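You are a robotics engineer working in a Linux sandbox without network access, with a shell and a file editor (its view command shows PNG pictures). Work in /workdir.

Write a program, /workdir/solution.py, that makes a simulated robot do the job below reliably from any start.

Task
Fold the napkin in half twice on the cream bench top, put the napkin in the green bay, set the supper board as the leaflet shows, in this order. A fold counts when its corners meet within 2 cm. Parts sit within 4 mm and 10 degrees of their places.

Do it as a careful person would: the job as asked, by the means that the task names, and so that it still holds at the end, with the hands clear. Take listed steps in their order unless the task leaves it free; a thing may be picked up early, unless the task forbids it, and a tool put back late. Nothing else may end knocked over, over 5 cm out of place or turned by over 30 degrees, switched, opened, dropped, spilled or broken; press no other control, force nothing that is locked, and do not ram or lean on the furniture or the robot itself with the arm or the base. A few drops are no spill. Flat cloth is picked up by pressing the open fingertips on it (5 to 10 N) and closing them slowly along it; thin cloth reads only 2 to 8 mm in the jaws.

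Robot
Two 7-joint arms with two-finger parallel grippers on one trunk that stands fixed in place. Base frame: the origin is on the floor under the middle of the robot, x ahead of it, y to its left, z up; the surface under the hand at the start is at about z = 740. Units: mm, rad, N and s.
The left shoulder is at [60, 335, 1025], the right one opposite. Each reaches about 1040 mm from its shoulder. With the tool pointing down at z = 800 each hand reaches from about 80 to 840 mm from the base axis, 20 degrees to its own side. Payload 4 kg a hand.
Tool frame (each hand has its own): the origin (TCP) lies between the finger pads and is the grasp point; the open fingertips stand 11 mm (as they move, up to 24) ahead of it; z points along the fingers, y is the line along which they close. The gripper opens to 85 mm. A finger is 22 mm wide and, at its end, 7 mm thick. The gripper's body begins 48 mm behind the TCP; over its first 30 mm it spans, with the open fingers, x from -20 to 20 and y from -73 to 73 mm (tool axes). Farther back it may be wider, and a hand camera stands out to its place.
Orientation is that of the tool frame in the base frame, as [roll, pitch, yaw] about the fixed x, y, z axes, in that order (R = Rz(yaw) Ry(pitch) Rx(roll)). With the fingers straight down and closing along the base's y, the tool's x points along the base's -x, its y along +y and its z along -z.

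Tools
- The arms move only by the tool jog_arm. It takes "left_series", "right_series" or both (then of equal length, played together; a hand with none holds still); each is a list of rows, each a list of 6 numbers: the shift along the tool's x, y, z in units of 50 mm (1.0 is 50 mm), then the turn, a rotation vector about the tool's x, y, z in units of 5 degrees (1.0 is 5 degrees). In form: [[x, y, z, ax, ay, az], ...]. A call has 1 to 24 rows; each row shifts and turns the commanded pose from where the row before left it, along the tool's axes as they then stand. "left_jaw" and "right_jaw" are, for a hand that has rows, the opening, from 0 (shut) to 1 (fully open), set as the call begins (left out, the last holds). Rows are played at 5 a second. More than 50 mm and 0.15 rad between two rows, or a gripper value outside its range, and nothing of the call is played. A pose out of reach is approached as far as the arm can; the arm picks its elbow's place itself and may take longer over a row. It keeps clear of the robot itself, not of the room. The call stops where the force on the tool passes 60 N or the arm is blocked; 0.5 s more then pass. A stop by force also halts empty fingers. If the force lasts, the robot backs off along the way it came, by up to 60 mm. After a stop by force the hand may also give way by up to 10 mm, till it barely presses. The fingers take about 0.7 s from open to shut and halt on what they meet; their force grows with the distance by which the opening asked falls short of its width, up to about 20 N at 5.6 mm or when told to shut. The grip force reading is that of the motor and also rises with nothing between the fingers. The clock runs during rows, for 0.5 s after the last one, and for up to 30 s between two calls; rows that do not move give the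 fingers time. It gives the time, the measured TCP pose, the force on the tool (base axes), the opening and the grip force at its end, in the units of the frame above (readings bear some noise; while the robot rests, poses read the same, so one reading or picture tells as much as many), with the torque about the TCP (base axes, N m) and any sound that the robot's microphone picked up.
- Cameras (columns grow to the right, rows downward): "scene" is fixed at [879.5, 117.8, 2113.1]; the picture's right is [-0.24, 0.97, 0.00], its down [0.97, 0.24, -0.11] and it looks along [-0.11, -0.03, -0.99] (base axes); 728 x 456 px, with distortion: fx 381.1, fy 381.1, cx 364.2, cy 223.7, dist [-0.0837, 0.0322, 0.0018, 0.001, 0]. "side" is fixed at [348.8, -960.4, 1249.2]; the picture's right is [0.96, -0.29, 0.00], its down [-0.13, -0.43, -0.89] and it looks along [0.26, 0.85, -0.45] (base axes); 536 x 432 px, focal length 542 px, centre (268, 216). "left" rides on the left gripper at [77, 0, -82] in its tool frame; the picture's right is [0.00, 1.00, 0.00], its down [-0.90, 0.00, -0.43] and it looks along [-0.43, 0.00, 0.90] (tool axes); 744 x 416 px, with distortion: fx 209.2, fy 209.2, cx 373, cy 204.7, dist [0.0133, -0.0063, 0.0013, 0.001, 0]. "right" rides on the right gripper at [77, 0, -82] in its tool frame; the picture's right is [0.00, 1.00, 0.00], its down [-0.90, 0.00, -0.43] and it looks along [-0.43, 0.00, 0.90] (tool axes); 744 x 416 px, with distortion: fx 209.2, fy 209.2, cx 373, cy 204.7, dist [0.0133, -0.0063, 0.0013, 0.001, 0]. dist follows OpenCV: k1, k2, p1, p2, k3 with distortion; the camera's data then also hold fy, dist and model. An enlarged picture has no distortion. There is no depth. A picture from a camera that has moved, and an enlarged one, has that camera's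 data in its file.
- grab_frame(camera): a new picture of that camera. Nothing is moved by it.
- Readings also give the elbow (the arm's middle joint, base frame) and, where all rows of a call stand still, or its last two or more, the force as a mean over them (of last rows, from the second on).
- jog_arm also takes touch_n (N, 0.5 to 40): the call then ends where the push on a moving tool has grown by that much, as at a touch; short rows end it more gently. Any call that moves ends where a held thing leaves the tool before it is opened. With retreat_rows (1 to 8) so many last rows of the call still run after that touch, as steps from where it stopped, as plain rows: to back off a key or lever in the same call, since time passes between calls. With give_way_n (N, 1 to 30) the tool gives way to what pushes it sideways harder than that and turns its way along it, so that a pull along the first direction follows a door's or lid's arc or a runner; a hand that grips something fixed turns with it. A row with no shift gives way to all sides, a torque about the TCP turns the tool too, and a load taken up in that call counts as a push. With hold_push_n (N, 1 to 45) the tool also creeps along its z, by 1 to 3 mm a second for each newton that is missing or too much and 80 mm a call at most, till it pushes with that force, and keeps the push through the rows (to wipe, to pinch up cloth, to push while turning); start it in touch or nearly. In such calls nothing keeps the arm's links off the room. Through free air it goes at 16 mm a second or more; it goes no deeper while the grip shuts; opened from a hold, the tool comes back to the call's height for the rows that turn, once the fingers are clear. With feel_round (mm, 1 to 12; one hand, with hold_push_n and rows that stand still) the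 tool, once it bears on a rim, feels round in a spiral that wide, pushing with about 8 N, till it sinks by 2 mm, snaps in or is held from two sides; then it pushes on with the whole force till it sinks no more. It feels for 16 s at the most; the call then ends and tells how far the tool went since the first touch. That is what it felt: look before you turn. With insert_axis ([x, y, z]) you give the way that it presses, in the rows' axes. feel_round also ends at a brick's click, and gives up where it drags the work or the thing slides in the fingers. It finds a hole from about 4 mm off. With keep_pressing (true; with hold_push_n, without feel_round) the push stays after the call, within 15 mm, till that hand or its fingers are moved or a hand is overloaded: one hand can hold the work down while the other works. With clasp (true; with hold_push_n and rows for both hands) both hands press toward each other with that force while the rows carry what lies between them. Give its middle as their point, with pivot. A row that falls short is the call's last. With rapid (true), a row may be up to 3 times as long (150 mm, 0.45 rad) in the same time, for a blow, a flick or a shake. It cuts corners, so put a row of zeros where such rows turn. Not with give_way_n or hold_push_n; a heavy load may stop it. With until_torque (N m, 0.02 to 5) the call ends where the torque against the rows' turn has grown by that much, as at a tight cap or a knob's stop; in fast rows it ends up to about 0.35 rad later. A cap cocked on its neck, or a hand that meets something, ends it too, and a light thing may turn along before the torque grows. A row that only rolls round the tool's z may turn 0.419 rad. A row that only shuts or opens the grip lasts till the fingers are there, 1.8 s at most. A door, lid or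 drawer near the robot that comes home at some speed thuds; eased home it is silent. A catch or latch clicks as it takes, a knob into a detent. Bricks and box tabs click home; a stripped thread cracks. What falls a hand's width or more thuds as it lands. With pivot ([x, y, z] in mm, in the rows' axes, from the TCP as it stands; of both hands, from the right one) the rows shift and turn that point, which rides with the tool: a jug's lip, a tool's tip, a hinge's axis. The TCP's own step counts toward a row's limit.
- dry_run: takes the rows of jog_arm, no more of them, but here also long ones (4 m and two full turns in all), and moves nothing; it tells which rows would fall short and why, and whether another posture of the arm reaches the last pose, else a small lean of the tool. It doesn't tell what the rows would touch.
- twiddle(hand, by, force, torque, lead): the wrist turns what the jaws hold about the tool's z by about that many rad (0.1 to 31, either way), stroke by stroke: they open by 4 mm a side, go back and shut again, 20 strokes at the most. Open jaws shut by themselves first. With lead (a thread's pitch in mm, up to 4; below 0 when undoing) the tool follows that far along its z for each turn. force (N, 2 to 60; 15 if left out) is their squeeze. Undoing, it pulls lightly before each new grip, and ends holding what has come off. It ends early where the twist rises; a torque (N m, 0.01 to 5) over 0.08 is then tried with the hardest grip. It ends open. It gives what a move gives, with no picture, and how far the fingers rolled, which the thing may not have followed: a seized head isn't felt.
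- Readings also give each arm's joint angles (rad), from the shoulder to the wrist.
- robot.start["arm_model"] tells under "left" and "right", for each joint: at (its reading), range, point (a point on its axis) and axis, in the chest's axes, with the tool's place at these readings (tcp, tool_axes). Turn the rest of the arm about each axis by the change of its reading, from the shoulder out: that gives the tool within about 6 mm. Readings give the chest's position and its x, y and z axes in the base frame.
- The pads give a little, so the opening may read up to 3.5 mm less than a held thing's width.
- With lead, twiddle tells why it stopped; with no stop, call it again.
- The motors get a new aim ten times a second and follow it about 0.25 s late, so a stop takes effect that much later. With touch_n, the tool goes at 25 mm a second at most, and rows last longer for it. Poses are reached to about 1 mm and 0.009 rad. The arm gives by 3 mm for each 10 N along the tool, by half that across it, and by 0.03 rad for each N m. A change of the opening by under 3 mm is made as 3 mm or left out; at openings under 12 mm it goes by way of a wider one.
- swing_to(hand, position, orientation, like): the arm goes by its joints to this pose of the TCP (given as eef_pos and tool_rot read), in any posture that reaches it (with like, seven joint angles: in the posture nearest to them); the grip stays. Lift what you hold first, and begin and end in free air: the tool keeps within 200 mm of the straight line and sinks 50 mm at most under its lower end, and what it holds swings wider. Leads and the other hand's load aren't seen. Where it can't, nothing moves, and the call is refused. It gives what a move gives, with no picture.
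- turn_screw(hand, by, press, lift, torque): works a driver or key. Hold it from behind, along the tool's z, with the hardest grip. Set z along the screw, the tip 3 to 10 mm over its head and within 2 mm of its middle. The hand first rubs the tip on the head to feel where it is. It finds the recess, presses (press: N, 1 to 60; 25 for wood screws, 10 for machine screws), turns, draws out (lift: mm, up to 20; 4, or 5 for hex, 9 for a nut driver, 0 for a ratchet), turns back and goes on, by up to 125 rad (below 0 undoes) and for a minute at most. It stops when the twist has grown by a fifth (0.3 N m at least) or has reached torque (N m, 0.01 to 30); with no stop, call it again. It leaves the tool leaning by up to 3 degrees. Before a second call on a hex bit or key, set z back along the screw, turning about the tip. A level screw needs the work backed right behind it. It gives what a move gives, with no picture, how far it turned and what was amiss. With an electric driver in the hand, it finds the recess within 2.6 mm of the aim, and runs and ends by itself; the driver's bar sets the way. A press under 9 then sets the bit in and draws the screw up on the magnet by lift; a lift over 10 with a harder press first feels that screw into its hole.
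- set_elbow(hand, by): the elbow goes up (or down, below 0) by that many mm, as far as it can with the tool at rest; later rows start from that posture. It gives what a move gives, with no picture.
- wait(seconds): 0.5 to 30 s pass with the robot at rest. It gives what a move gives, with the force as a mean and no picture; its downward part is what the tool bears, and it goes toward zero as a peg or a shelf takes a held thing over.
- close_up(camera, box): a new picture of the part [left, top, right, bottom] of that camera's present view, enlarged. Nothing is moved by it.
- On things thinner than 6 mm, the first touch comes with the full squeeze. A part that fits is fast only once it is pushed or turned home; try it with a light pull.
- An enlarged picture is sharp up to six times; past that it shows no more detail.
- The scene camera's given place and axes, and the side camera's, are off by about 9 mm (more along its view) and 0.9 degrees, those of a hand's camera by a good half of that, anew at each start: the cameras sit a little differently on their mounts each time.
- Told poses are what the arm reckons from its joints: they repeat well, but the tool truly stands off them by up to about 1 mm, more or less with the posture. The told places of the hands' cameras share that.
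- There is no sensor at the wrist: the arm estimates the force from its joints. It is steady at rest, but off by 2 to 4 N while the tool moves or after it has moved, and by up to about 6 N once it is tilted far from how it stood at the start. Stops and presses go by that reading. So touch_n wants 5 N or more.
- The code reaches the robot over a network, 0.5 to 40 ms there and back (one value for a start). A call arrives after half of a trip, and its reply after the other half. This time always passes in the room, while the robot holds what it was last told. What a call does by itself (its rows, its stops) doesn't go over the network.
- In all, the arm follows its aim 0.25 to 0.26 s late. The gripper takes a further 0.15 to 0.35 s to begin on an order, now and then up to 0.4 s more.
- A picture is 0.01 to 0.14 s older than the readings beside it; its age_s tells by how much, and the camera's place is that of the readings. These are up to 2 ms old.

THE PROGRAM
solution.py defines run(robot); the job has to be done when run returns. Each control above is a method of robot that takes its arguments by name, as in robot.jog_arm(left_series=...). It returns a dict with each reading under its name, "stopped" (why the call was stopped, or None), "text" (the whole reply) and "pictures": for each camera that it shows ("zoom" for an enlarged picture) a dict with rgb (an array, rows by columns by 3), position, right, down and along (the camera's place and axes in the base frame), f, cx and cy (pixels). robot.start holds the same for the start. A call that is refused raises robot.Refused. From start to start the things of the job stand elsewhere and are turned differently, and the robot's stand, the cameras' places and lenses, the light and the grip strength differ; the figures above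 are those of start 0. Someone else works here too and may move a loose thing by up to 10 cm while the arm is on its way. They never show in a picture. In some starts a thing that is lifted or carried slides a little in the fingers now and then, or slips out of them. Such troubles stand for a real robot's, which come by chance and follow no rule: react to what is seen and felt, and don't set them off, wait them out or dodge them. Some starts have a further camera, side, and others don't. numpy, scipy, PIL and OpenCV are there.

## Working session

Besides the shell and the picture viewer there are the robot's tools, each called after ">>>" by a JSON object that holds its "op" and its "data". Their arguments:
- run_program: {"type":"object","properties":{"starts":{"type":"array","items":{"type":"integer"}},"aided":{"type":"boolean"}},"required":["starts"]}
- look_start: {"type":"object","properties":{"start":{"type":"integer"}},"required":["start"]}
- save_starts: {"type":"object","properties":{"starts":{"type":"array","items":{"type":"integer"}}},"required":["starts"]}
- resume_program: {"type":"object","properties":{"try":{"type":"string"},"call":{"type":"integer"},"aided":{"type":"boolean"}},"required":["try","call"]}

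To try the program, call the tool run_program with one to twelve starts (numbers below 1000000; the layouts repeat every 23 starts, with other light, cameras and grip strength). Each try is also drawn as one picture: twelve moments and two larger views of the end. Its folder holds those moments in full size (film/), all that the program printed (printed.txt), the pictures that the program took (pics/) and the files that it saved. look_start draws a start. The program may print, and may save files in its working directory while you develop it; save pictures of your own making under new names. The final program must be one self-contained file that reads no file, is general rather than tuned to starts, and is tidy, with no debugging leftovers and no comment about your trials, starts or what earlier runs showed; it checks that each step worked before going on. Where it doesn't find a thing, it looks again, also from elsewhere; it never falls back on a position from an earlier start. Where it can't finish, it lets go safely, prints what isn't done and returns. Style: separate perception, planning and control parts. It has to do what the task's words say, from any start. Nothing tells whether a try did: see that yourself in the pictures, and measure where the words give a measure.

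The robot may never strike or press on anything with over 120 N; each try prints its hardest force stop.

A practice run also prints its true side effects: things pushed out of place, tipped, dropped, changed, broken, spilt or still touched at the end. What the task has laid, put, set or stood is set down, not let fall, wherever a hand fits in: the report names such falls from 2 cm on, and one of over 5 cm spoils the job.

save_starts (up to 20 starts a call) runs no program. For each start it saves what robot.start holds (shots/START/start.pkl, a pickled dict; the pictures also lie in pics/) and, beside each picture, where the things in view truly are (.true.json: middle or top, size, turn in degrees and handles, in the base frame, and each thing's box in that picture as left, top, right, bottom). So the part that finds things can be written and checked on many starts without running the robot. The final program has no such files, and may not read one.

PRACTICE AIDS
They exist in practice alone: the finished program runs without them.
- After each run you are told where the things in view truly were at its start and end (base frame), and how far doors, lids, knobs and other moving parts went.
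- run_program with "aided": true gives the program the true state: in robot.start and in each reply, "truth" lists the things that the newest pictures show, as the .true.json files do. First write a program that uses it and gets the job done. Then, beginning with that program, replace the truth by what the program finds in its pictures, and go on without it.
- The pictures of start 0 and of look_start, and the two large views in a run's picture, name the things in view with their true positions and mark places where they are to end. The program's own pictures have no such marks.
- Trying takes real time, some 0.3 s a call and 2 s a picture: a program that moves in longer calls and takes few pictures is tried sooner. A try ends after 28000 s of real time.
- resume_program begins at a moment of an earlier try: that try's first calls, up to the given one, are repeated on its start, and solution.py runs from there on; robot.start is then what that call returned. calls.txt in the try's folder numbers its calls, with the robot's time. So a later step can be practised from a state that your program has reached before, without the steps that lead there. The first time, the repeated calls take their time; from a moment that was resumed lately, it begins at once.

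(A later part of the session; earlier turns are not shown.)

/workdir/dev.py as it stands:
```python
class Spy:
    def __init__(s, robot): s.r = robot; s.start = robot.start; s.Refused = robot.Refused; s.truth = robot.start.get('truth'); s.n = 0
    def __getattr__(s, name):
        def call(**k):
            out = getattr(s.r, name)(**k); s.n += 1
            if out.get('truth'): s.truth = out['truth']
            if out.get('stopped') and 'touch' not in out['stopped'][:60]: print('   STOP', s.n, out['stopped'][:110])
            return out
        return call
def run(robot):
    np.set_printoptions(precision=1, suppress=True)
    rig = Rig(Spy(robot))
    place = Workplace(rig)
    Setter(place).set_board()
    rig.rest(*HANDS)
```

```bash
cd /workdir && ls && wc -l src/*.py dev.py
```

```text
__pycache__
cal031.pkl
cm.py
dev.py
dev_load.py
exp.py
exp_fold2.py
geo.py
lib0.py
mk.sh
mont.py
om.py
pics
runs
shots
solution.py
src
start0
t1.py
t10.py
t11.py
t12.py
t2.py
t3.py
t4.py
t5.py
t6.py
t7.py
t8.py
t9.py
tru.py
v
  110 src/1_geometry.py
   84 src/2_things.py
  382 src/3_perception.py
  185 src/5_planning.py
  119 src/7_control.py
  233 src/8_job_board.py
   15 dev.py
 1128 total
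```

```bash
cd /workdir && cat src/1_geometry.py src/2_things.py src/3_perception.py
```

```text
"""Folds a napkin twice, lays it in the green bay and sets the supper board.

Parts of this file: geometry, knowledge of the things, perception, planning, control, the job.
Lengths are in mm and angles in rad. Heights named z count from the floor, others from the bench.
"""
from dataclasses import dataclass, replace

import cv2
import numpy as np
from scipy.optimize import least_squares
from scipy.spatial.transform import Rotation

# ======================================================================================
# Geometry
# ======================================================================================

TOP = 740.0
UP = np.array([0.0, 0.0, 1.0])
HANDS = ("left", "right")


class Failure(Exception):
    """A step could not be done."""


def rot(vector):
    return Rotation.from_rotvec(vector).as_matrix()


def rotvec(matrix):
    return Rotation.from_matrix(matrix).as_rotvec()


def spin(angle):
    return rot(UP * angle)


def norm(vector):
    return float(np.linalg.norm(vector))


def unit(vector):
    return np.asarray(vector, float) / max(norm(vector), 1e-9)


def wrap(angle, period=2 * np.pi):
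    return (angle + period / 2) % period - period / 2


def bearing(vector):
    return float(np.arctan2(vector[1], vector[0]))


def toward(angle):
    return np.array([np.cos(angle), np.sin(angle), 0.0])


def flat(vector):
    return np.array([vector[0], vector[1], 0.0])


def above(point, height=0.0):
    """The point at this height over the bench top."""
    return np.array([point[0], point[1], TOP + height])


@dataclass
class Pose:
    """A place and a set of axes (as columns)."""
    p: np.ndarray
    R: np.ndarray

    @staticmethod
    def level(point, yaw, height=0.0):
        return Pose(above(point, height), spin(yaw))

    @property
    def yaw(self):
        return bearing(self.R[:, 0])

    def out(self, local):
        return np.asarray(local, float) @ self.R.T + self.p

    def into(self, points):
        return (np.asarray(points, float) - self.p) @ self.R

    def __matmul__(self, other):
        return Pose(self.out(other.p), self.R @ other.R)

    def inverse(self):
        return Pose(-self.p @ self.R, self.R.T)

    def moved(self, shift):
        return Pose(self.p + shift, self.R)

    def raised(self, height):
        return self.moved(UP * height)

    def blend(self, other, share):
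        return Pose(self.p + share * (other.p - self.p),
                    self.R @ rot(share * rotvec(self.R.T @ other.R)))


def lathe(profile, count=48):
    """Points on a solid of revolution about z, from its (radius, height) profile."""
    angle = np.linspace(0, 2 * np.pi, count, endpoint=False)
    return np.vstack([np.c_[r * np.cos(angle), r * np.sin(angle), np.full(count, h)]
                      for r, h in profile])


# ======================================================================================
# Knowledge of the things
# ======================================================================================

BENCH_SIZE = (690.0, 1190.0)
BENCH_COLOUR = (0.09, 0.13)

# The board's x runs from the bay to the seats, its y away from the carrot's slot.
BOARD_HALF = (205.0, 108.0)
DECK = 12.0
RIM = 4.0
BAY_MIDDLE = (-100.0, 0.0, DECK)
BAY_HALF = 96.5
BAY_WALL = 26.0
SEAT_RINGS = ((50, 68, 24.3), (160, 68, 23.3), (105, 35, 16.8), (50, -12, 23.3), (160, -12, 23.3))
SLOT = (105, -78, 60.0, 15.5)
SOCKET_FLOOR = 18.0
SOCKET_TOP = 34.0


@dataclass(frozen=True, eq=False)
class Kind:
    """A sort of loose part. Its frame stands on the surface under it, with z up."""
    name: str
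    colour: str
    fill: tuple             # least and greatest share of its coloured patch that has the colour
    pieces: tuple           # convex sets of points whose outlines show; the first is that patch
    radius: float
    height: float
    grip_width: float = 0.0
    grip_height: float = 0.0    # how far down the fingertips go
    period: float = 0.0         # the turn after which it looks the same; 0 if any turn will do
    star: tuple = ()            # radius, height and bearing of a point of its stars


def turned(*profiles):
    return tuple(lathe(profile) for profile in profiles)


def carrot_points():
    """The carrot on its side, pointing along x, about the middle of its length."""
    points = lathe(((7.0, -54.5), (13.0, -47.5), (6.1, 49.0), (2.6, 54.5)))
    return points[:, [2, 0, 1]] @ rot([0, 0.072, 0]).T + [0, 0, 9.3]


CLEMENTINE = Kind("clementine", "orange", (0.7, 1.1),
                  turned([(24 * np.cos(t), 19.3 + 21.3 * np.sin(t)) for t in np.linspace(-1.2, 1.3, 21)]),
                  24.5, 40, 49, 11)
PIE = Kind("mince pie", "brown", (0.25, 0.8),
           turned([(20.6, 22.7)], [(27, 18), (27.3, 19.7), (26.3, 20.4)]),
           27.5, 23, 55, 8, 2 * np.pi / 5, (14.5, 23, np.pi / 2))
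CARROT = Kind("carrot", "orange", (0.7, 1.1), (carrot_points(),), 13, 26, 21, 4, 2 * np.pi)
HOLDER = Kind("candle holder", "gold", (0.5, 1.1),
              turned([(22.2, 0.5), (22.2, 4.8), (11.8, 33.8)], [(11.8, 33.8)], [(8.2, 33.8)],
                     [(11.8, 17.7), (11.8, 33.8)]),
              22.5, SOCKET_TOP, 24, 14)
CANDLE = Kind("candle", "green", (0.7, 1.1), turned([(7.8, 0.3), (7.8, 45.6), (3.2, 51.6)]),
              8, 58, 16, 25)
RING = Kind("candle ring", "red", (0.35, 0.88), turned([(15.7, 0), (15.7, 8.8)], [(8.6, 8.8)]),
            16, 9, 32, 1.5, np.pi / 3, (12.3, 9, 0))
BOTTLE = Kind("milk bottle", "red", (0.88, 1.1),
              turned([(15.2, 81.5), (15.2, 90.7), (14.2, 91.7)], [(23.3, 0), (23.3, 55.6)]),
              23.5, 92, 31, 74)
REST = Kind("candle rest", "brown", (0.6, 1.1), turned([(20, 0), (20, 16)], [(8.5, 16)]), 20, 16)
KINDS = (CLEMENTINE, PIE, CARROT, HOLDER, CANDLE, RING, BOTTLE, REST)

# The leaflet's steps: a part, its seat on the board, and how deep it sinks into that seat.
LEAFLET = ((CLEMENTINE, (105, 35, DECK), RIM),
           (PIE, (50, -12, DECK), RIM),
           (PIE, (160, -12, DECK), RIM),
           (CARROT, (105, -78, DECK), RIM),
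           (HOLDER, (160, 68, DECK), RIM),
           (CANDLE, (160, 68, DECK + SOCKET_FLOOR), SOCKET_TOP - SOCKET_FLOOR),
           (RING, (160, 68, DECK + SOCKET_TOP), SOCKET_FLOOR + CANDLE.height - SOCKET_TOP),
           (BOTTLE, (50, 68, DECK), RIM))


@dataclass(eq=False)
class Part:
    kind: Kind
    pose: Pose
    support: float = 0.0    # the share of its outlines that the picture bears out


# ======================================================================================
# Perception
# ======================================================================================

LEVER = 200.0   # turns are fitted as arcs at this radius, so that all unknowns are in mm


class View:
    """An undistorted picture, with its camera's place corrected and its colour cast removed."""

    def __init__(self, picture, mount, tint):
        axes = np.array([picture[key] for key in ("right", "down", "along")]).T
        self.told = Pose(np.array(picture["position"], float), rot(rotvec(axes)))
        self.f = picture["f"]
        self.centre = np.array([picture["cx"], picture["cy"]])
        self.rgb = np.asarray(picture["rgb"], np.float32)
        soft = cv2.GaussianBlur(self.rgb + 6, (0, 0), 1.0)
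        self.red = np.log(soft[..., 0] / soft[..., 1]) - np.float32(tint[0])
        self.yellow = np.log(soft[..., 1] / soft[..., 2]) - np.float32(tint[1])
        self.light = np.log(soft.mean(2))
        self.remount(mount)

    def remount(self, mount):
        self.eye = self.told @ Pose(mount[:3], rot(mount[3:6] / LEVER))

    def project(self, points):
        local = self.eye.into(points)
        return self.centre + self.f * local[..., :2] / np.maximum(local[..., 2:], 1.0)

    def rays(self, pixels):
        pixels = np.asarray(pixels, float)
        ones = np.ones(pixels.shape[:-1] + (1,))
        return np.concatenate([(pixels - self.centre) / self.f, ones], -1) @ self.eye.R.T

    def ground(self, pixels, z):
        """Where the rays of these pixels pass the height z."""
        rays = self.rays(pixels)
        reach = (z - self.eye.p[2]) / np.minimum(rays[..., 2], -0.05)
        return self.eye.p + rays * reach[..., None]

    def pixel_size(self, point):
        return self.eye.into(point)[2] / self.f

    def sample(self, image, points):
        """The image at a two-dimensional array of points; nan outside the picture."""
        pixels = np.clip(self.project(points), -9, 9999).astype(np.float32)
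        return cv2.remap(np.asarray(image, np.float32), pixels[..., 0], pixels[..., 1],
                         cv2.INTER_LINEAR, borderValue=np.nan)

    def mask(self, colour):
        red, yellow = self.red, self.yellow
        if colour == "orange":
            mask = (red > 0.36) & (yellow > 0.4) & (yellow < 2.3 * red) & (red + yellow > 0.9)
        elif colour == "gold":
            mask = (yellow > 0.45) & (yellow > 2.4 * red) & (red > 0)
        elif colour == "green":
            mask = red < -0.15
        elif colour == "red":
            mask = (red > 0.55) & (yellow < 0.25)
        else:
            mask = (red > 0.2) & (red < 0.55) & (yellow < 0.95 * red) & (yellow > -0.12)
        return mask.astype(np.uint8)


def grid(frame, half_x, half_y, step):
    """Points on a frame's xy plane; the first index runs along x, the second along y."""
    xs, ys = (np.arange(-half + step / 2, half, step) for half in (half_x, half_y))
    x, y = np.meshgrid(xs, ys, indexing="ij")
    return frame.out(np.dstack([x, y, np.zeros_like(x)]))


def disc(diameter):
    size = 2 * int(diameter / 2) + 1
    return cv2.getStructuringElement(cv2.MORPH_ELLIPSE, (size, size))


# ---------------------------------------------------------------- bench and board

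def find_board(view):
    """The rough pose of the board from its square green bay, or None."""
    best, best_area = None, 0.8 * (2 * BAY_HALF) ** 2
    for contour in cv2.findContours(view.mask("green"), cv2.RETR_EXTERNAL, cv2.CHAIN_APPROX_NONE)[0]:
        outline = view.ground(contour[:, 0], TOP + DECK + 5)[:, :2].astype(np.float32)
        middle, sides, degrees = cv2.minAreaRect(outline)
        area = cv2.contourArea(outline)
        if area > best_area and max(abs(side - 2 * BAY_HALF) for side in sides) < 22:
            best, best_area = (middle, np.radians(degrees)), area
    if best is None:
        return None

    def wood(yaw):
        points = grid(Pose.level(above(best[0]) + 205 * toward(yaw), yaw, DECK), 90, 90, 10)
        red, yellow = view.sample(view.red, points), view.sample(view.yellow, points)
        return np.mean((red > 0.15) & (red < 0.5) & (yellow > 0.19))

    yaw = max(best[1] + np.arange(4) * np.pi / 2, key=wood)
    if wood(yaw) < 0.45:
        return None
    return Pose.level(above(best[0]) - BAY_MIDDLE[0] * toward(yaw), yaw)


def bench_colour(view, board):
    """The usual colour round the board, which is that of the bench top."""
    points = grid(board, 380, 260, 8)
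    local = np.abs(board.into(points))
    outside = (local[..., 0] > BOARD_HALF[0] + 20) | (local[..., 1] > BOARD_HALF[1] + 20)
    red, yellow, light = (view.sample(image, points)[outside]
                          for image in (view.red, view.yellow, view.light))
    usable = light > np.nanmedian(light) - 0.25
    colours = np.c_[red[usable], yellow[usable]]
    colour = np.median(colours, 0)
    for reach in (0.08, 0.04, 0.03):
        near = np.abs(colours - colour).max(1) < reach
        colour = colours[near].mean(0) if near.any() else colour
    return colour


def find_bench(view, board):
    """The bench's frame: x points away from the robot across the top, y along it."""
    red, yellow = bench_colour(view, board)
    cream = ((np.abs(cv2.GaussianBlur(view.red, (0, 0), 1.2) - red) < 0.045)
             & (np.abs(cv2.GaussianBlur(view.yellow, (0, 0), 1.2) - yellow) < 0.05))

    def best_at(yaw, step):
        points = grid(Pose.level(board.p, yaw), 700, 1150, step)
        votes = np.nan_to_num(view.sample(cream, points) - 0.5)
        votes[np.all(np.abs(board.into(points)[..., :2]) < BOARD_HALF, -1)] = 0.5
        size = tuple(int(round(side / step)) for side in BENCH_SIZE[::-1])
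        score = cv2.boxFilter(votes, -1, size, borderType=cv2.BORDER_CONSTANT)
        index = np.unravel_index(np.argmax(score), score.shape)
        shift = [-step / 2 * (1 - count % 2) for count in size[::-1]] + [0]
        return score[index], Pose.level(points[index] + spin(yaw) @ shift, yaw)

    yaws = bearing(board.p) + np.radians(np.arange(-90, 90, 3))
    rough = max((best_at(yaw, 15) for yaw in yaws), key=lambda found: found[0])[1]
    yaws = rough.yaw + np.radians(np.arange(-3, 3.1, 0.5))
    return max((best_at(yaw, 5) for yaw in yaws), key=lambda found: found[0])[1]


def board_edges():
    """Rows of x, y, outward normal, upper and lower height along the board's upright faces."""
    rows = []

    def circle(x, y, radius, sign):
        for normal in lathe(((1, 0),), 40)[:, :2]:
            rows.append([*([x, y] + radius * normal), *(sign * normal), DECK + RIM - 0.4, DECK])

    def box(x, y, half, sign, upper, lower, sides=((1, 0), (0, 1), (-1, 0), (0, -1))):
        for normal in np.array(sides):
            count = int(np.abs(normal[::-1]) @ half / 3.5)
            for along in np.linspace(-0.85, 0.85, count):
                rows.append([*([x, y] + (normal + along * normal[::-1]) * half),
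                             *(sign * normal), upper, lower])

    for x, y, radius in SEAT_RINGS:
        circle(x, y, radius, -1)
        circle(x, y, radius + 3.4, 1)
    box(*SLOT[:2], np.array(SLOT[2:]), -1, DECK + RIM - 0.5, DECK)
    box(*SLOT[:2], np.array(SLOT[2:]) + 3, 1, DECK + RIM - 0.5, DECK)
    box(*BAY_MIDDLE[:2], np.full(2, BAY_HALF), -1, BAY_WALL - 1.5, DECK)
    box(*BAY_MIDDLE[:2], np.full(2, BAY_HALF + 5.7), 1, BAY_WALL - 1.5, DECK, ((1, 0),))
    box(0, 0, np.array(BOARD_HALF), 1, DECK - 2, 0.7)
    return np.array(rows)


BOARD_EDGES = board_edges()


def edge_points(view, board, edges):
    """Where these faces end against the paler surface beside them, and their normals."""
    points = board.out(edges[:, [0, 1, 4]])
    normals = np.c_[edges[:, 2:4], np.zeros(len(edges))] @ board.R.T
    facing = ((view.told.p - points) * normals).sum(1) > 0
    points[facing, 2] = TOP + edges[facing, 5]
    return points, normals


def snap_edges(view, board, reach):
    """The board's edges that show within reach of where they should, and their pixels."""
    points, normals = edge_points(view, board, BOARD_EDGES)
    steps, step = np.linspace(-reach, reach, 31, retstep=True)
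    profile = view.sample(view.red, points[:, None] + normals[:, None] * steps[:, None])
    half = max(1, int(round(0.6 / step)))
    drop = np.nan_to_num(profile[:, :-2 * half] - profile[:, 2 * half:])
    index = drop[:, 1:-1].argmax(1) + 1
    before, peak, after = (drop[np.arange(len(drop)), index + k] for k in (-1, 0, 1))
    fine = np.clip((before - after) / (2 * (before - 2 * peak + after) - 1e-9), -1, 1)
    found = (np.isfinite(profile).all(1) & (peak > 0.04) & (peak >= np.maximum(before, after))
             & (profile.max(1) > 0.2) & (profile.max(1) < 0.6))
    pixels = view.project(points + normals * (steps[index + half] + fine * step)[:, None])
    return BOARD_EDGES[found], pixels[found]


def fit_board(views, board, mount, reaches, free_board=True, free_mount=False):
    """Fits the board's pose, the camera's mount, or both to the edges in these views.

    Returns the board, the mount and how many edge points agree with them.
    """
    state = np.r_[board.p[:2], board.yaw * LEVER, mount]
    free = np.r_[[free_board] * 3, [free_mount] * 6]
    agree = 0

    def apply(values):
        state[free] = values
        for view in views:
            view.remount(state[3:])
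        return Pose.level(state[:2], state[2] / LEVER)

    def misses(values, matches):
        pose, out = apply(values), []
        for view, (edges, pixels) in zip(views, matches):
            points, normals = edge_points(view, pose, edges)
            out.append(((view.ground(pixels, points[:, 2]) - points) * normals).sum(1))
        return np.concatenate(out)

    for reach in reaches:
        board = apply(state[free])
        matches = [snap_edges(view, board, reach) for view in views]
        if sum(len(edges) for edges, _ in matches) < 40:
            return board, state[3:], 0
        fit = least_squares(misses, state[free], args=(matches,), loss="cauchy",
                            f_scale=reach / 6, max_nfev=10)
        board, agree = apply(fit.x), int(np.sum(np.abs(fit.fun) < 0.5))
    return board, state[3:], agree


# ---------------------------------------------------------------- loose parts

COMPASS = lathe(((1, 0),), 48)[:, :2]


@dataclass
class Blob:
    """A patch of one colour: how far it extends each way, in pixels."""
    extent: np.ndarray
    middle: np.ndarray
    area: float
    fill: float


def blobs(view, colour):
    """The patches of a colour in a view."""
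    mask = view.mask(colour)
    pixel = (view.eye.p[2] - TOP) / view.f
    mask = cv2.morphologyEx(mask, cv2.MORPH_OPEN, disc(min(5, 1.2 / pixel)))
    joined = cv2.morphologyEx(mask, cv2.MORPH_CLOSE, disc(4.5 / pixel + 1))
    contours, family = cv2.findContours(joined, cv2.RETR_CCOMP, cv2.CHAIN_APPROX_SIMPLE)
    found = []
    for index, contour in enumerate(contours):
        hull = cv2.convexHull(contour)
        if family[0, index, 3] >= 0 or cv2.contourArea(hull) * pixel ** 2 < 80:
            continue
        inside = cv2.fillConvexPoly(np.zeros_like(mask), hull, 1) > 0
        moments = cv2.moments(hull)
        found.append(Blob((hull[:, 0] @ COMPASS.T).max(0) + 0.5,
                          np.array([moments["m10"], moments["m01"]]) / moments["m00"],
                          moments["m00"], float(mask[inside].mean())))
    return found


def nudged(kind, pose, motions, amounts):
    """The pose after so much of each motion: a shift and a turn about the part's middle."""
    twist = amounts @ motions
    middle, turn = pose.out(kind.pieces[0].mean(0)), rot(twist[3:] / 50)
    return Pose(middle + turn @ (pose.p - middle) + twist[:3], turn @ pose.R)


def fit_blob(view, kind, pose, blob, motions):
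    """Moves a part till its patch holds the blob snugly. Returns the pose and the misfit."""
    scale = view.pixel_size(pose.out(kind.pieces[0].mean(0)))

    def misses(amounts):
        points = nudged(kind, pose, motions, amounts).out(kind.pieces[0])
        beyond = ((view.project(points) @ COMPASS.T).max(0) - blob.extent) * scale
        return np.r_[np.where(beyond > 0, np.log1p(np.abs(beyond)), beyond), 0.01 * amounts]

    fit = least_squares(misses, np.zeros(len(motions)), max_nfev=20)
    return nudged(kind, pose, motions, fit.x), float(np.mean(np.abs(fit.fun)))


def outline(view, points, count=60):
    """Evenly spaced points on the outline of a convex set, and its outward normals there."""
    pixels = view.project(points)
    ring = cv2.convexHull(pixels.astype(np.float32), returnPoints=False)[:, 0]
    ring = np.r_[ring, ring[0]]
    sides = np.diff(pixels[ring], axis=0)
    ends = np.r_[0, np.cumsum(np.linalg.norm(sides, axis=1) + 1e-9)]
    spots = (np.arange(count) + 0.5) / count * ends[-1]
    side = np.searchsorted(ends, spots) - 1
    share = ((spots - ends[side]) / np.diff(ends)[side])[:, None]
    normals = sides[side][:, ::-1] * [1, -1] / np.diff(ends)[side, None]
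    return points[ring[side]] * (1 - share) + points[ring[side + 1]] * share, normals


def snap_outlines(view, kind, pose, reach):
    """Points of the part's outlines, their normals, and the strongest edge near each."""
    points, normals = map(np.vstack, zip(*(outline(view, pose.out(piece)) for piece in kind.pieces)))
    scale = view.pixel_size(points.mean(0))
    steps, step = np.linspace(-1, 1, 25, retstep=True)
    span = max(reach / scale, 2.5) + 1
    probes = (view.project(points)[:, None] + normals[:, None] * span * steps[:, None]).astype(np.float32)
    half = max(1, int(round(1 / (span * step))))
    change = 0
    for image in (view.light, view.red, view.yellow):
        profile = cv2.remap(image, probes[..., 0], probes[..., 1], cv2.INTER_LINEAR, borderValue=np.nan)
        change = change + np.nan_to_num(profile[:, 2 * half:] - profile[:, :-2 * half]) ** 2
    change = np.sqrt(change)
    index = change[:, 1:-1].argmax(1) + 1
    before, peak, after = (change[np.arange(len(change)), index + k] for k in (-1, 0, 1))
    fine = np.clip((before - after) / (2 * (before - 2 * peak + after) - 1e-9), -1, 1)
    found = (peak > 0.045) & (peak >= np.maximum(before, after))
    pixels = view.project(points) + normals * (span * (steps[index + half] + fine * step))[:, None]
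    return pose.into(points[found]), normals[found], pixels[found], len(points)


def fit_outlines(view, kind, pose, motions, reaches=(2.5, 1.5, 1.0)):
    """Moves a part till its outlines lie on the picture's edges."""
    scale = view.pixel_size(pose.out(kind.pieces[0].mean(0)))
    support = 0.0
    for reach in reaches:
        local, normals, pixels, count = snap_outlines(view, kind, pose, reach)
        if len(local) < 15:
            return Part(kind, pose)

        def misses(amounts):
            points = nudged(kind, pose, motions, amounts).out(local)
            return np.r_[((view.project(points) - pixels) * normals).sum(1) * scale, 0.02 * amounts]

        fit = least_squares(misses, np.zeros(len(motions)), loss="cauchy",
                            f_scale=max(reach / 4, scale / 2), max_nfev=12)
        pose = nudged(kind, pose, motions, fit.x)
        support = np.sum(np.abs(fit.fun[:len(local)]) < 0.4 + 0.7 * scale) / count
    return Part(kind, pose, float(support))


def star_turn(view, kind, pose):
    """The turn of a starred part about its z that its stars show, and how clearly they do."""
    radius, height, point = kind.star
    circles = lathe([(radius + offset, height) for offset in (-1, 0, 1)], 120).reshape(3, 120, 3)
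    level = view.sample(view.yellow, pose.out(circles)).mean(0)
    if np.isnan(level).mean() > 0.3:
        return 0.0, 0.0
    count = round(2 * np.pi / kind.period)
    wave = np.nan_to_num(level - np.nanmean(level)) @ np.exp(2j * np.pi * count * np.arange(120) / 120)
    return wrap(np.angle(wave) / count - point, kind.period), abs(wave) / 60


def resting_motions(kind):
    return np.eye(6)[[0, 1, 5] if kind is CARROT else [0, 1]]


def find_parts(view, kinds, height=0.0):
    """The parts of these kinds that rest the right way up at this height, best seen first."""
    found = []
    for kind in kinds:
        patch, motions = kind.pieces[0], resting_motions(kind)
        for blob in blobs(view, kind.colour):
            spot = view.ground(blob.middle, TOP + height + patch[:, 2].mean())
            yaws = [0.0]
            if kind is CARROT:
                widths = blob.extent + np.roll(blob.extent, len(COMPASS) // 2)
                ahead = view.ground(blob.middle + 9 * COMPASS[np.argmax(widths)], spot[2])
                yaws = bearing(ahead - spot) + np.array([0, np.pi])
            guesses = [Pose.level(spot, yaw, height) for yaw in yaws]
            model = view.project(guesses[0].out(patch)).astype(np.float32)
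            share = blob.area / max(cv2.contourArea(cv2.convexHull(model)), 1)
            if not (kind.fill[0] <= blob.fill <= kind.fill[1] and 0.5 < share < 1.35):
                continue
            pose, misfit = min((fit_blob(view, kind, guess, blob, motions) for guess in guesses),
                               key=lambda pair: pair[1])
            if misfit > 1.0 + 0.5 * view.pixel_size(spot):
                continue
            part = fit_outlines(view, kind, pose, motions)
            if kind.star:
                turn, clarity = star_turn(view, kind, part.pose)
                part.pose = Pose.level(part.pose.p, turn, height)
                part.support *= clarity > 0.07
            if part.support > 0.4:
                found.append(part)
    return sorted(found, key=lambda part: -part.support)
```

```bash
cd /workdir && cat src/5_planning.py src/7_control.py
```

```text
# ======================================================================================
# Planning
# ======================================================================================

OPENING = 85.0
WRIST = 310.0       # from the TCP back to the wrist
REACH = 715.0       # the farthest that the wrist should be from the shoulder
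PAD = 11.0          # half a finger's width
SPARE = 12.0        # how much wider than a part the fingers open


def tip_length(opening):
    """How far the fingertips stand ahead of the TCP."""
    return float(np.interp(opening, (0, 25, 42, 64, 85), (23.9, 23.9, 22.0, 17.6, 11.0)))


def tool_axes(side, lean=0.0, roll=0.0):
    """Fingers down and the camera toward `side`; a lean points the fingers that way too."""
    return spin(side) @ rot([roll, 0, 0]) @ rot([0, -lean, 0]) @ np.diag([1.0, -1.0, -1.0])


class Arm:
    """What an arm can reach."""

    def __init__(self, model, chest):
        self.shoulder = np.array(model["point"][1]) + chest
        self.roll_sign = np.sign(np.dot(model["axis"][6], model["tool_axes"][2]))

    def stretch(self, pose):
        return norm(pose.out([0, 0, -WRIST]) - self.shoulder)

    def reaches(self, *poses):
        return all(self.stretch(pose) < REACH for pose in poses)

    def outward(self, point):
        return bearing(point - self.shoulder)

    def way(self, start, goal, last_joint):
        """Poses from start to goal that roll the wrist the way which keeps it off its stops."""
        change = Rotation.from_matrix(start.R.T @ goal.R).as_quat()
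        twist = wrap(2 * np.arctan2(change[2], change[3]))
        swing = rotvec(start.R.T @ goal.R @ spin(-twist))
        drift = wrap(self.outward(goal.p) - self.outward(start.p))
        twist = min((twist, twist - np.sign(twist) * 2 * np.pi),
                    key=lambda turn: abs(last_joint + self.roll_sign * (turn + drift)))
        count = int(1 + np.hypot(twist, norm(swing)) / 0.28)
        return [Pose(start.p + share * (goal.p - start.p), start.R @ rot(share * swing) @ spin(share * twist))
                for share in np.arange(1, count + 1) / count]

    def rest_pose(self):
        side = np.sign(self.shoulder[1]) * 0.75
        return Pose(above(self.shoulder + 370 * toward(side), 360), tool_axes(side, 0.2))

    def vantage(self, camera, point, distance, turn=0.0, lean=0.44):
        """A tool pose whose camera faces the point from about this far, leaning as much as it must."""
        side = self.outward(point)
        for extra in np.arange(0, 0.9, 0.04):
            axes = rot(-(lean + extra) * toward(side + np.pi / 2)) @ tool_axes(side + turn)
            sight = axes @ camera.R @ unit([0, -0.12, 1])
            pose = Pose(point - distance * sight - axes @ camera.p, axes)
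            if self.reaches(pose):
                break
        while not self.reaches(pose):
            pose = pose.moved(-10 * toward(side))
        return pose


def gripper_points(opening):
    """Points on the outside of the fingers, the gripper's body and the camera, in the tool frame."""
    tip, half = tip_length(opening), opening / 2
    sections = [(PAD, half, tip), (PAD, half + 7, tip), (PAD, half + 12, tip - 12), (PAD, half + 13, tip - 30),
                (18, half + 28, tip - 48), (20, 25, -48), (20, 73, -55), (38, 60, -90)]
    points = [(sx * x, sy * y, z) for x, y, z in sections for sx in (-1, 0, 1) for sy in (-1, 1)]
    points += [(x, y, z) for x, z in ((50, -72), (75, -64), (100, -72)) for y in (-24, 0, 24)]
    return np.array(points, float)


def columns(part):
    """Rows of x, y, radius and top z of upright cylinders that hold a part."""
    kind, pose = part.kind, part.pose
    if kind is CARROT:
        centres = pose.out([(x, 0, 9) for x in np.linspace(-45, 45, 7)])
        return np.c_[centres[:, :2], np.linspace(15, 10, 7), centres[:, 2] + np.linspace(17, 7, 7)]
    centres = pose.out([(0, 0, h) for h in np.linspace(0, kind.height, 4)])
    top = centres[:, 2].max() + kind.radius * norm(pose.R[:2, 2])
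    return np.c_[centres[:, :2], np.full(4, kind.radius), np.full(4, top)]


class Surroundings:
    """The things that a hand has to keep clear of."""

    def __init__(self, bench, board, parts):
        self.bench, self.board = bench, board
        self.columns = np.vstack([np.array([[0.0, 0.0, 0.0, 0.0]])] + [columns(part) for part in parts])

    def clearance(self, points):
        """The least distance from these points to the parts, the board and its bay."""
        aside = np.linalg.norm(points[:, None, :2] - self.columns[:, :2], axis=2) - self.columns[:, 2]
        least = np.maximum(aside, points[:, None, 2] - self.columns[:, 3]).min()
        local = self.board.into(points)
        for middle, half, top in (((0, 0), BOARD_HALF, DECK - 4), (BAY_MIDDLE[:2], (BAY_HALF + 6,) * 2, BAY_WALL + 6)):
            aside = (np.abs(local[:, :2] - middle) - half).max(1)
            least = min(least, np.maximum(aside, local[:, 2] - top).min())
        return float(least)

    def cost(self, points):
        """Grows as the points come near a thing, or near the leaflet at the back of the bench."""
        local = self.bench.into(points)
        beyond = max(0.0, np.max(local[:, 0] - 0.3 * local[:, 2]) - 30)
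        clearance = self.clearance(points)
        return 0.03 * max(0.0, 12 - clearance) + 0.5 * max(0.0, 3 - clearance) + 0.01 * beyond

    def carrying_height(self, start, goal, load, least):
        """The lowest lift over the goal at which tool and load pass clear of everything."""
        for lift in np.arange(least, 200, 8.0):
            ends = [Pose(np.r_[pose.p[:2], goal.p[2] + lift], pose.R) for pose in (start, goal)]
            way = [ends[0].blend(ends[1], share).out(load) for share in np.linspace(0, 1, 40)]
            if ends[0].p[2] > start.p[2] + 15 and self.clearance(np.vstack(way)) > 12:
                break
        return float(lift)


def grip_on(kind, side, lean, roll=0.0):
    """The tool's pose in a part's frame when it holds that part."""
    axes = tool_axes(side, lean, roll)
    tip = tip_length(kind.grip_width)
    contact = np.array([-np.clip(20 * np.sin(lean), -5, 5), 0, tip - 4])
    if kind is CARROT:
        pose = Pose(np.array([-4.0, 0, 9.6]) - axes @ contact, axes)
    else:
        pose = Pose(-axes @ contact, axes)
    lowest = pose.out(gripper_points(kind.grip_width + SPARE * (kind is CARROT))[:12])[:, 2].min()
    if kind is CARROT:
        return pose.raised(np.clip(1.5 - lowest, -2, 2))
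    return pose.raised(kind.grip_height - lowest)


@dataclass
class Transfer:
    """How a part is taken to its seat: by which hand and grip, and how it is turned at each end."""
    hand: str
    grip: Pose
    pick_yaw: float
    place_yaw: float


def plan_transfer(arms, world, part, seat):
    """The plainest way to take a part to its seat that is within reach and clear of other things."""
    kind = part.kind
    points = gripper_points(kind.grip_width + SPARE)
    if kind is CARROT:
        grips = [(side, lean, roll) for side in (0, np.pi) for lean in np.radians(np.arange(-30, 41, 10))
                 for roll in np.radians(np.arange(-30, 31, 5))]
    else:
        grips = [(0, lean, 0) for lean in np.radians(np.arange(0, 41, 4))]

    def rate(arm, grip, spot, yaw):
        tool = Pose(spot, spin(yaw)) @ grip
        off = wrap(tool.yaw - arm.outward(spot))
        if abs(off) > 2.4 or not arm.reaches(tool, tool.raised(70)):
            return np.inf
        return 0.12 * off ** 2 + world.cost(tool.out(points))

    best, best_cost = None, np.inf
    for side, lean, roll in sorted(grips, key=lambda grip: abs(grip[1]) + 3 * abs(grip[2])):
        effort = abs(lean) + 3 * abs(roll)
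        if effort > best_cost:
            break
        grip = grip_on(kind, side, lean, roll)
        for hand, arm in arms.items():
            turns = [0.0] if kind is CARROT else np.radians(np.arange(0, 360, 6))
            picks = [rate(arm, grip, part.pose.p, part.pose.yaw + turn) for turn in turns]
            places = [rate(arm, grip, seat.p, seat.yaw + turn) for turn in turns]
            costs = effort + np.add.outer(picks, places)
            if kind.period:
                costs[np.abs(wrap(np.subtract.outer(turns, turns), kind.period)) > 0.01] = np.inf
            pick, place = np.unravel_index(np.argmin(costs), costs.shape)
            if costs[pick, place] < best_cost:
                best_cost = costs[pick, place]
                best = Transfer(hand, grip, part.pose.yaw + turns[pick], seat.yaw + turns[place])
    if best is None:
        raise Failure(f"the {kind.name} is out of reach")
    return best


# ======================================================================================
# Control
# ======================================================================================

STILL = [[0.0] * 6]
TOUCH = 5.0


class Rig:
    """The robot's arms and cameras."""

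    def __init__(self, robot):
        self.robot = robot
        self.reading = start = robot.start
        self.arms = {hand: Arm(start["arm_model"][hand], np.array(start["chest position"])) for hand in HANDS}
        self.mounts = {camera: np.zeros(6) for camera in start["pictures"]}
        self.tints = {camera: np.zeros(2) for camera in start["pictures"]}
        self.lenses = {camera: View(picture, np.zeros(6), (0, 0)) for camera, picture in start["pictures"].items()}
        self.cameras = {hand: self.pose(hand).inverse() @ self.lenses[hand].told for hand in HANDS}

    def pose(self, hand):
        return Pose(np.array(self.reading[hand + "_eef_pos"], float),
                    Rotation.from_euler("xyz", self.reading[hand + "_tool_rot"]).as_matrix())

    def width(self, hand):
        return self.reading[hand + "_width"]

    def look(self, camera, points=None):
        """An enlarged view that holds these points, or the whole view."""
        lens = self.lenses[camera]
        size = np.array(lens.rgb.shape[1::-1])
        low, high = np.zeros(2), size
        if points is not None:
            if camera in HANDS:
                lens.told = self.pose(camera) @ self.cameras[camera]
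            lens.remount(self.mounts[camera])
            pixels = np.clip(lens.project(np.reshape(points, (-1, 3))), 0, size)
            half = size / 2 * np.clip(np.max(np.ptp(pixels, axis=0) / size), 1 / 6, 1)
            middle = np.clip((pixels.min(0) + pixels.max(0)) / 2, half, size - half)
            low, high = middle - half, middle + half
        reply = self.robot.close_up(camera=camera, box=[int(round(value)) for value in (*low, *high)])
        return View(reply["pictures"]["zoom"], self.mounts[camera], self.tints[camera])

    def play(self, rows, opening=None, **options):
        """Plays the rows of each hand. Returns why they were stopped, or None."""
        for first in range(0, len(next(iter(rows.values()))), 24):
            series = {hand + "_series": rows[hand][first:first + 24] for hand in rows}
            if opening is not None:
                series.update({hand + "_jaw": float(np.clip(opening / OPENING, 0, 1)) for hand in rows})
            self.reading = self.robot.jog_arm(**series, **options)
            if self.reading["stopped"]:
                break
        return self.reading["stopped"]

    def follow(self, ways, step=45.0, turn=0.145, opening=None, **options):
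        """Takes the hands through their lists of poses, in step with each other."""
        now = {hand: self.pose(hand) for hand in ways}
        rows = {hand: [] for hand in ways}
        for goals in zip(*ways.values()):
            legs = {hand: (goal.p - now[hand].p, rotvec(now[hand].R.T @ goal.R)) for hand, goal in zip(ways, goals)}
            count = int(np.ceil(max(max(norm(shift) / step, norm(twist) / turn, 1) for shift, twist in legs.values())))
            for hand, (shift, twist) in legs.items():
                for index in range(count):
                    axes = now[hand].R @ rot(twist * index / count)
                    rows[hand].append((np.r_[shift @ axes / 50, twist / np.radians(5)] / count).tolist())
            now = dict(zip(ways, goals))
        return self.play(rows, opening, **options)

    def move(self, hand, *poses, **options):
        return self.follow({hand: poses}, **options)

    def way(self, hand, goal, start=None):
        return self.arms[hand].way(start or self.pose(hand), goal, self.reading[hand + "_joint angles"][6])

    def travel(self, hand, goal, clear=140.0, **options):
        """Goes to a pose by way of at least this height over the bench."""
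        start, arm = self.pose(hand), self.arms[hand]
        if norm(flat(goal.p - start.p)) < 25 and norm(rotvec(start.R.T @ goal.R)) < 0.2:
            return self.move(hand, goal, **options)
        ends = [pose.raised(max(0.0, TOP + clear - pose.p[2])) for pose in (start, goal)]
        way = [ends[0]] * (ends[0].p[2] > start.p[2]) + self.way(hand, ends[1], ends[0])
        stop = self.move(hand, *way, *[goal] * (ends[1].p[2] > goal.p[2]), **options)
        if stop or (arm.reaches(goal) and norm(self.pose(hand).p - goal.p) > 15):
            self.move(hand, self.pose(hand).raised(30))
            stop = self.move(hand, *self.way(hand, ends[1]), goal)
        return stop

    def settle(self, hand, goal, **options):
        """Goes to a pose nearby and corrects till the tool is there."""
        for _ in range(3):
            self.move(hand, goal, **options)
            if norm(self.pose(hand).p - goal.p) < 0.3:
                break

    def pause(self, hands, rows=1, opening=None, **options):
        return self.play({hand: STILL * rows for hand in hands}, opening, **options)

    def touch(self, hand, goal, step=3.0):
        """Goes toward a pose till the tool meets something. Returns whether it did."""
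        return bool(self.move(hand, goal, step=step, touch_n=TOUCH))

    def downward(self, hand):
        """Straight down, in the tool's axes."""
        return (-UP @ self.pose(hand).R).tolist()

    def rest(self, *hands):
        for hand in hands:
            goal = self.arms[hand].rest_pose()
            if norm(self.pose(hand).p - goal.p) > 20:
                self.travel(hand, goal, clear=250)

    def view_from_above(self, hand, point, distance, half, turn=0.0, lean=0.44):
        """Takes the hand's camera over a point and returns a view of the square round it."""
        pose = self.arms[hand].vantage(self.cameras[hand], point, distance, turn, lean)
        self.travel(hand, pose)
        self.pause([hand])
        return self.look(hand, point + lathe(((half, 0),), 8))
```

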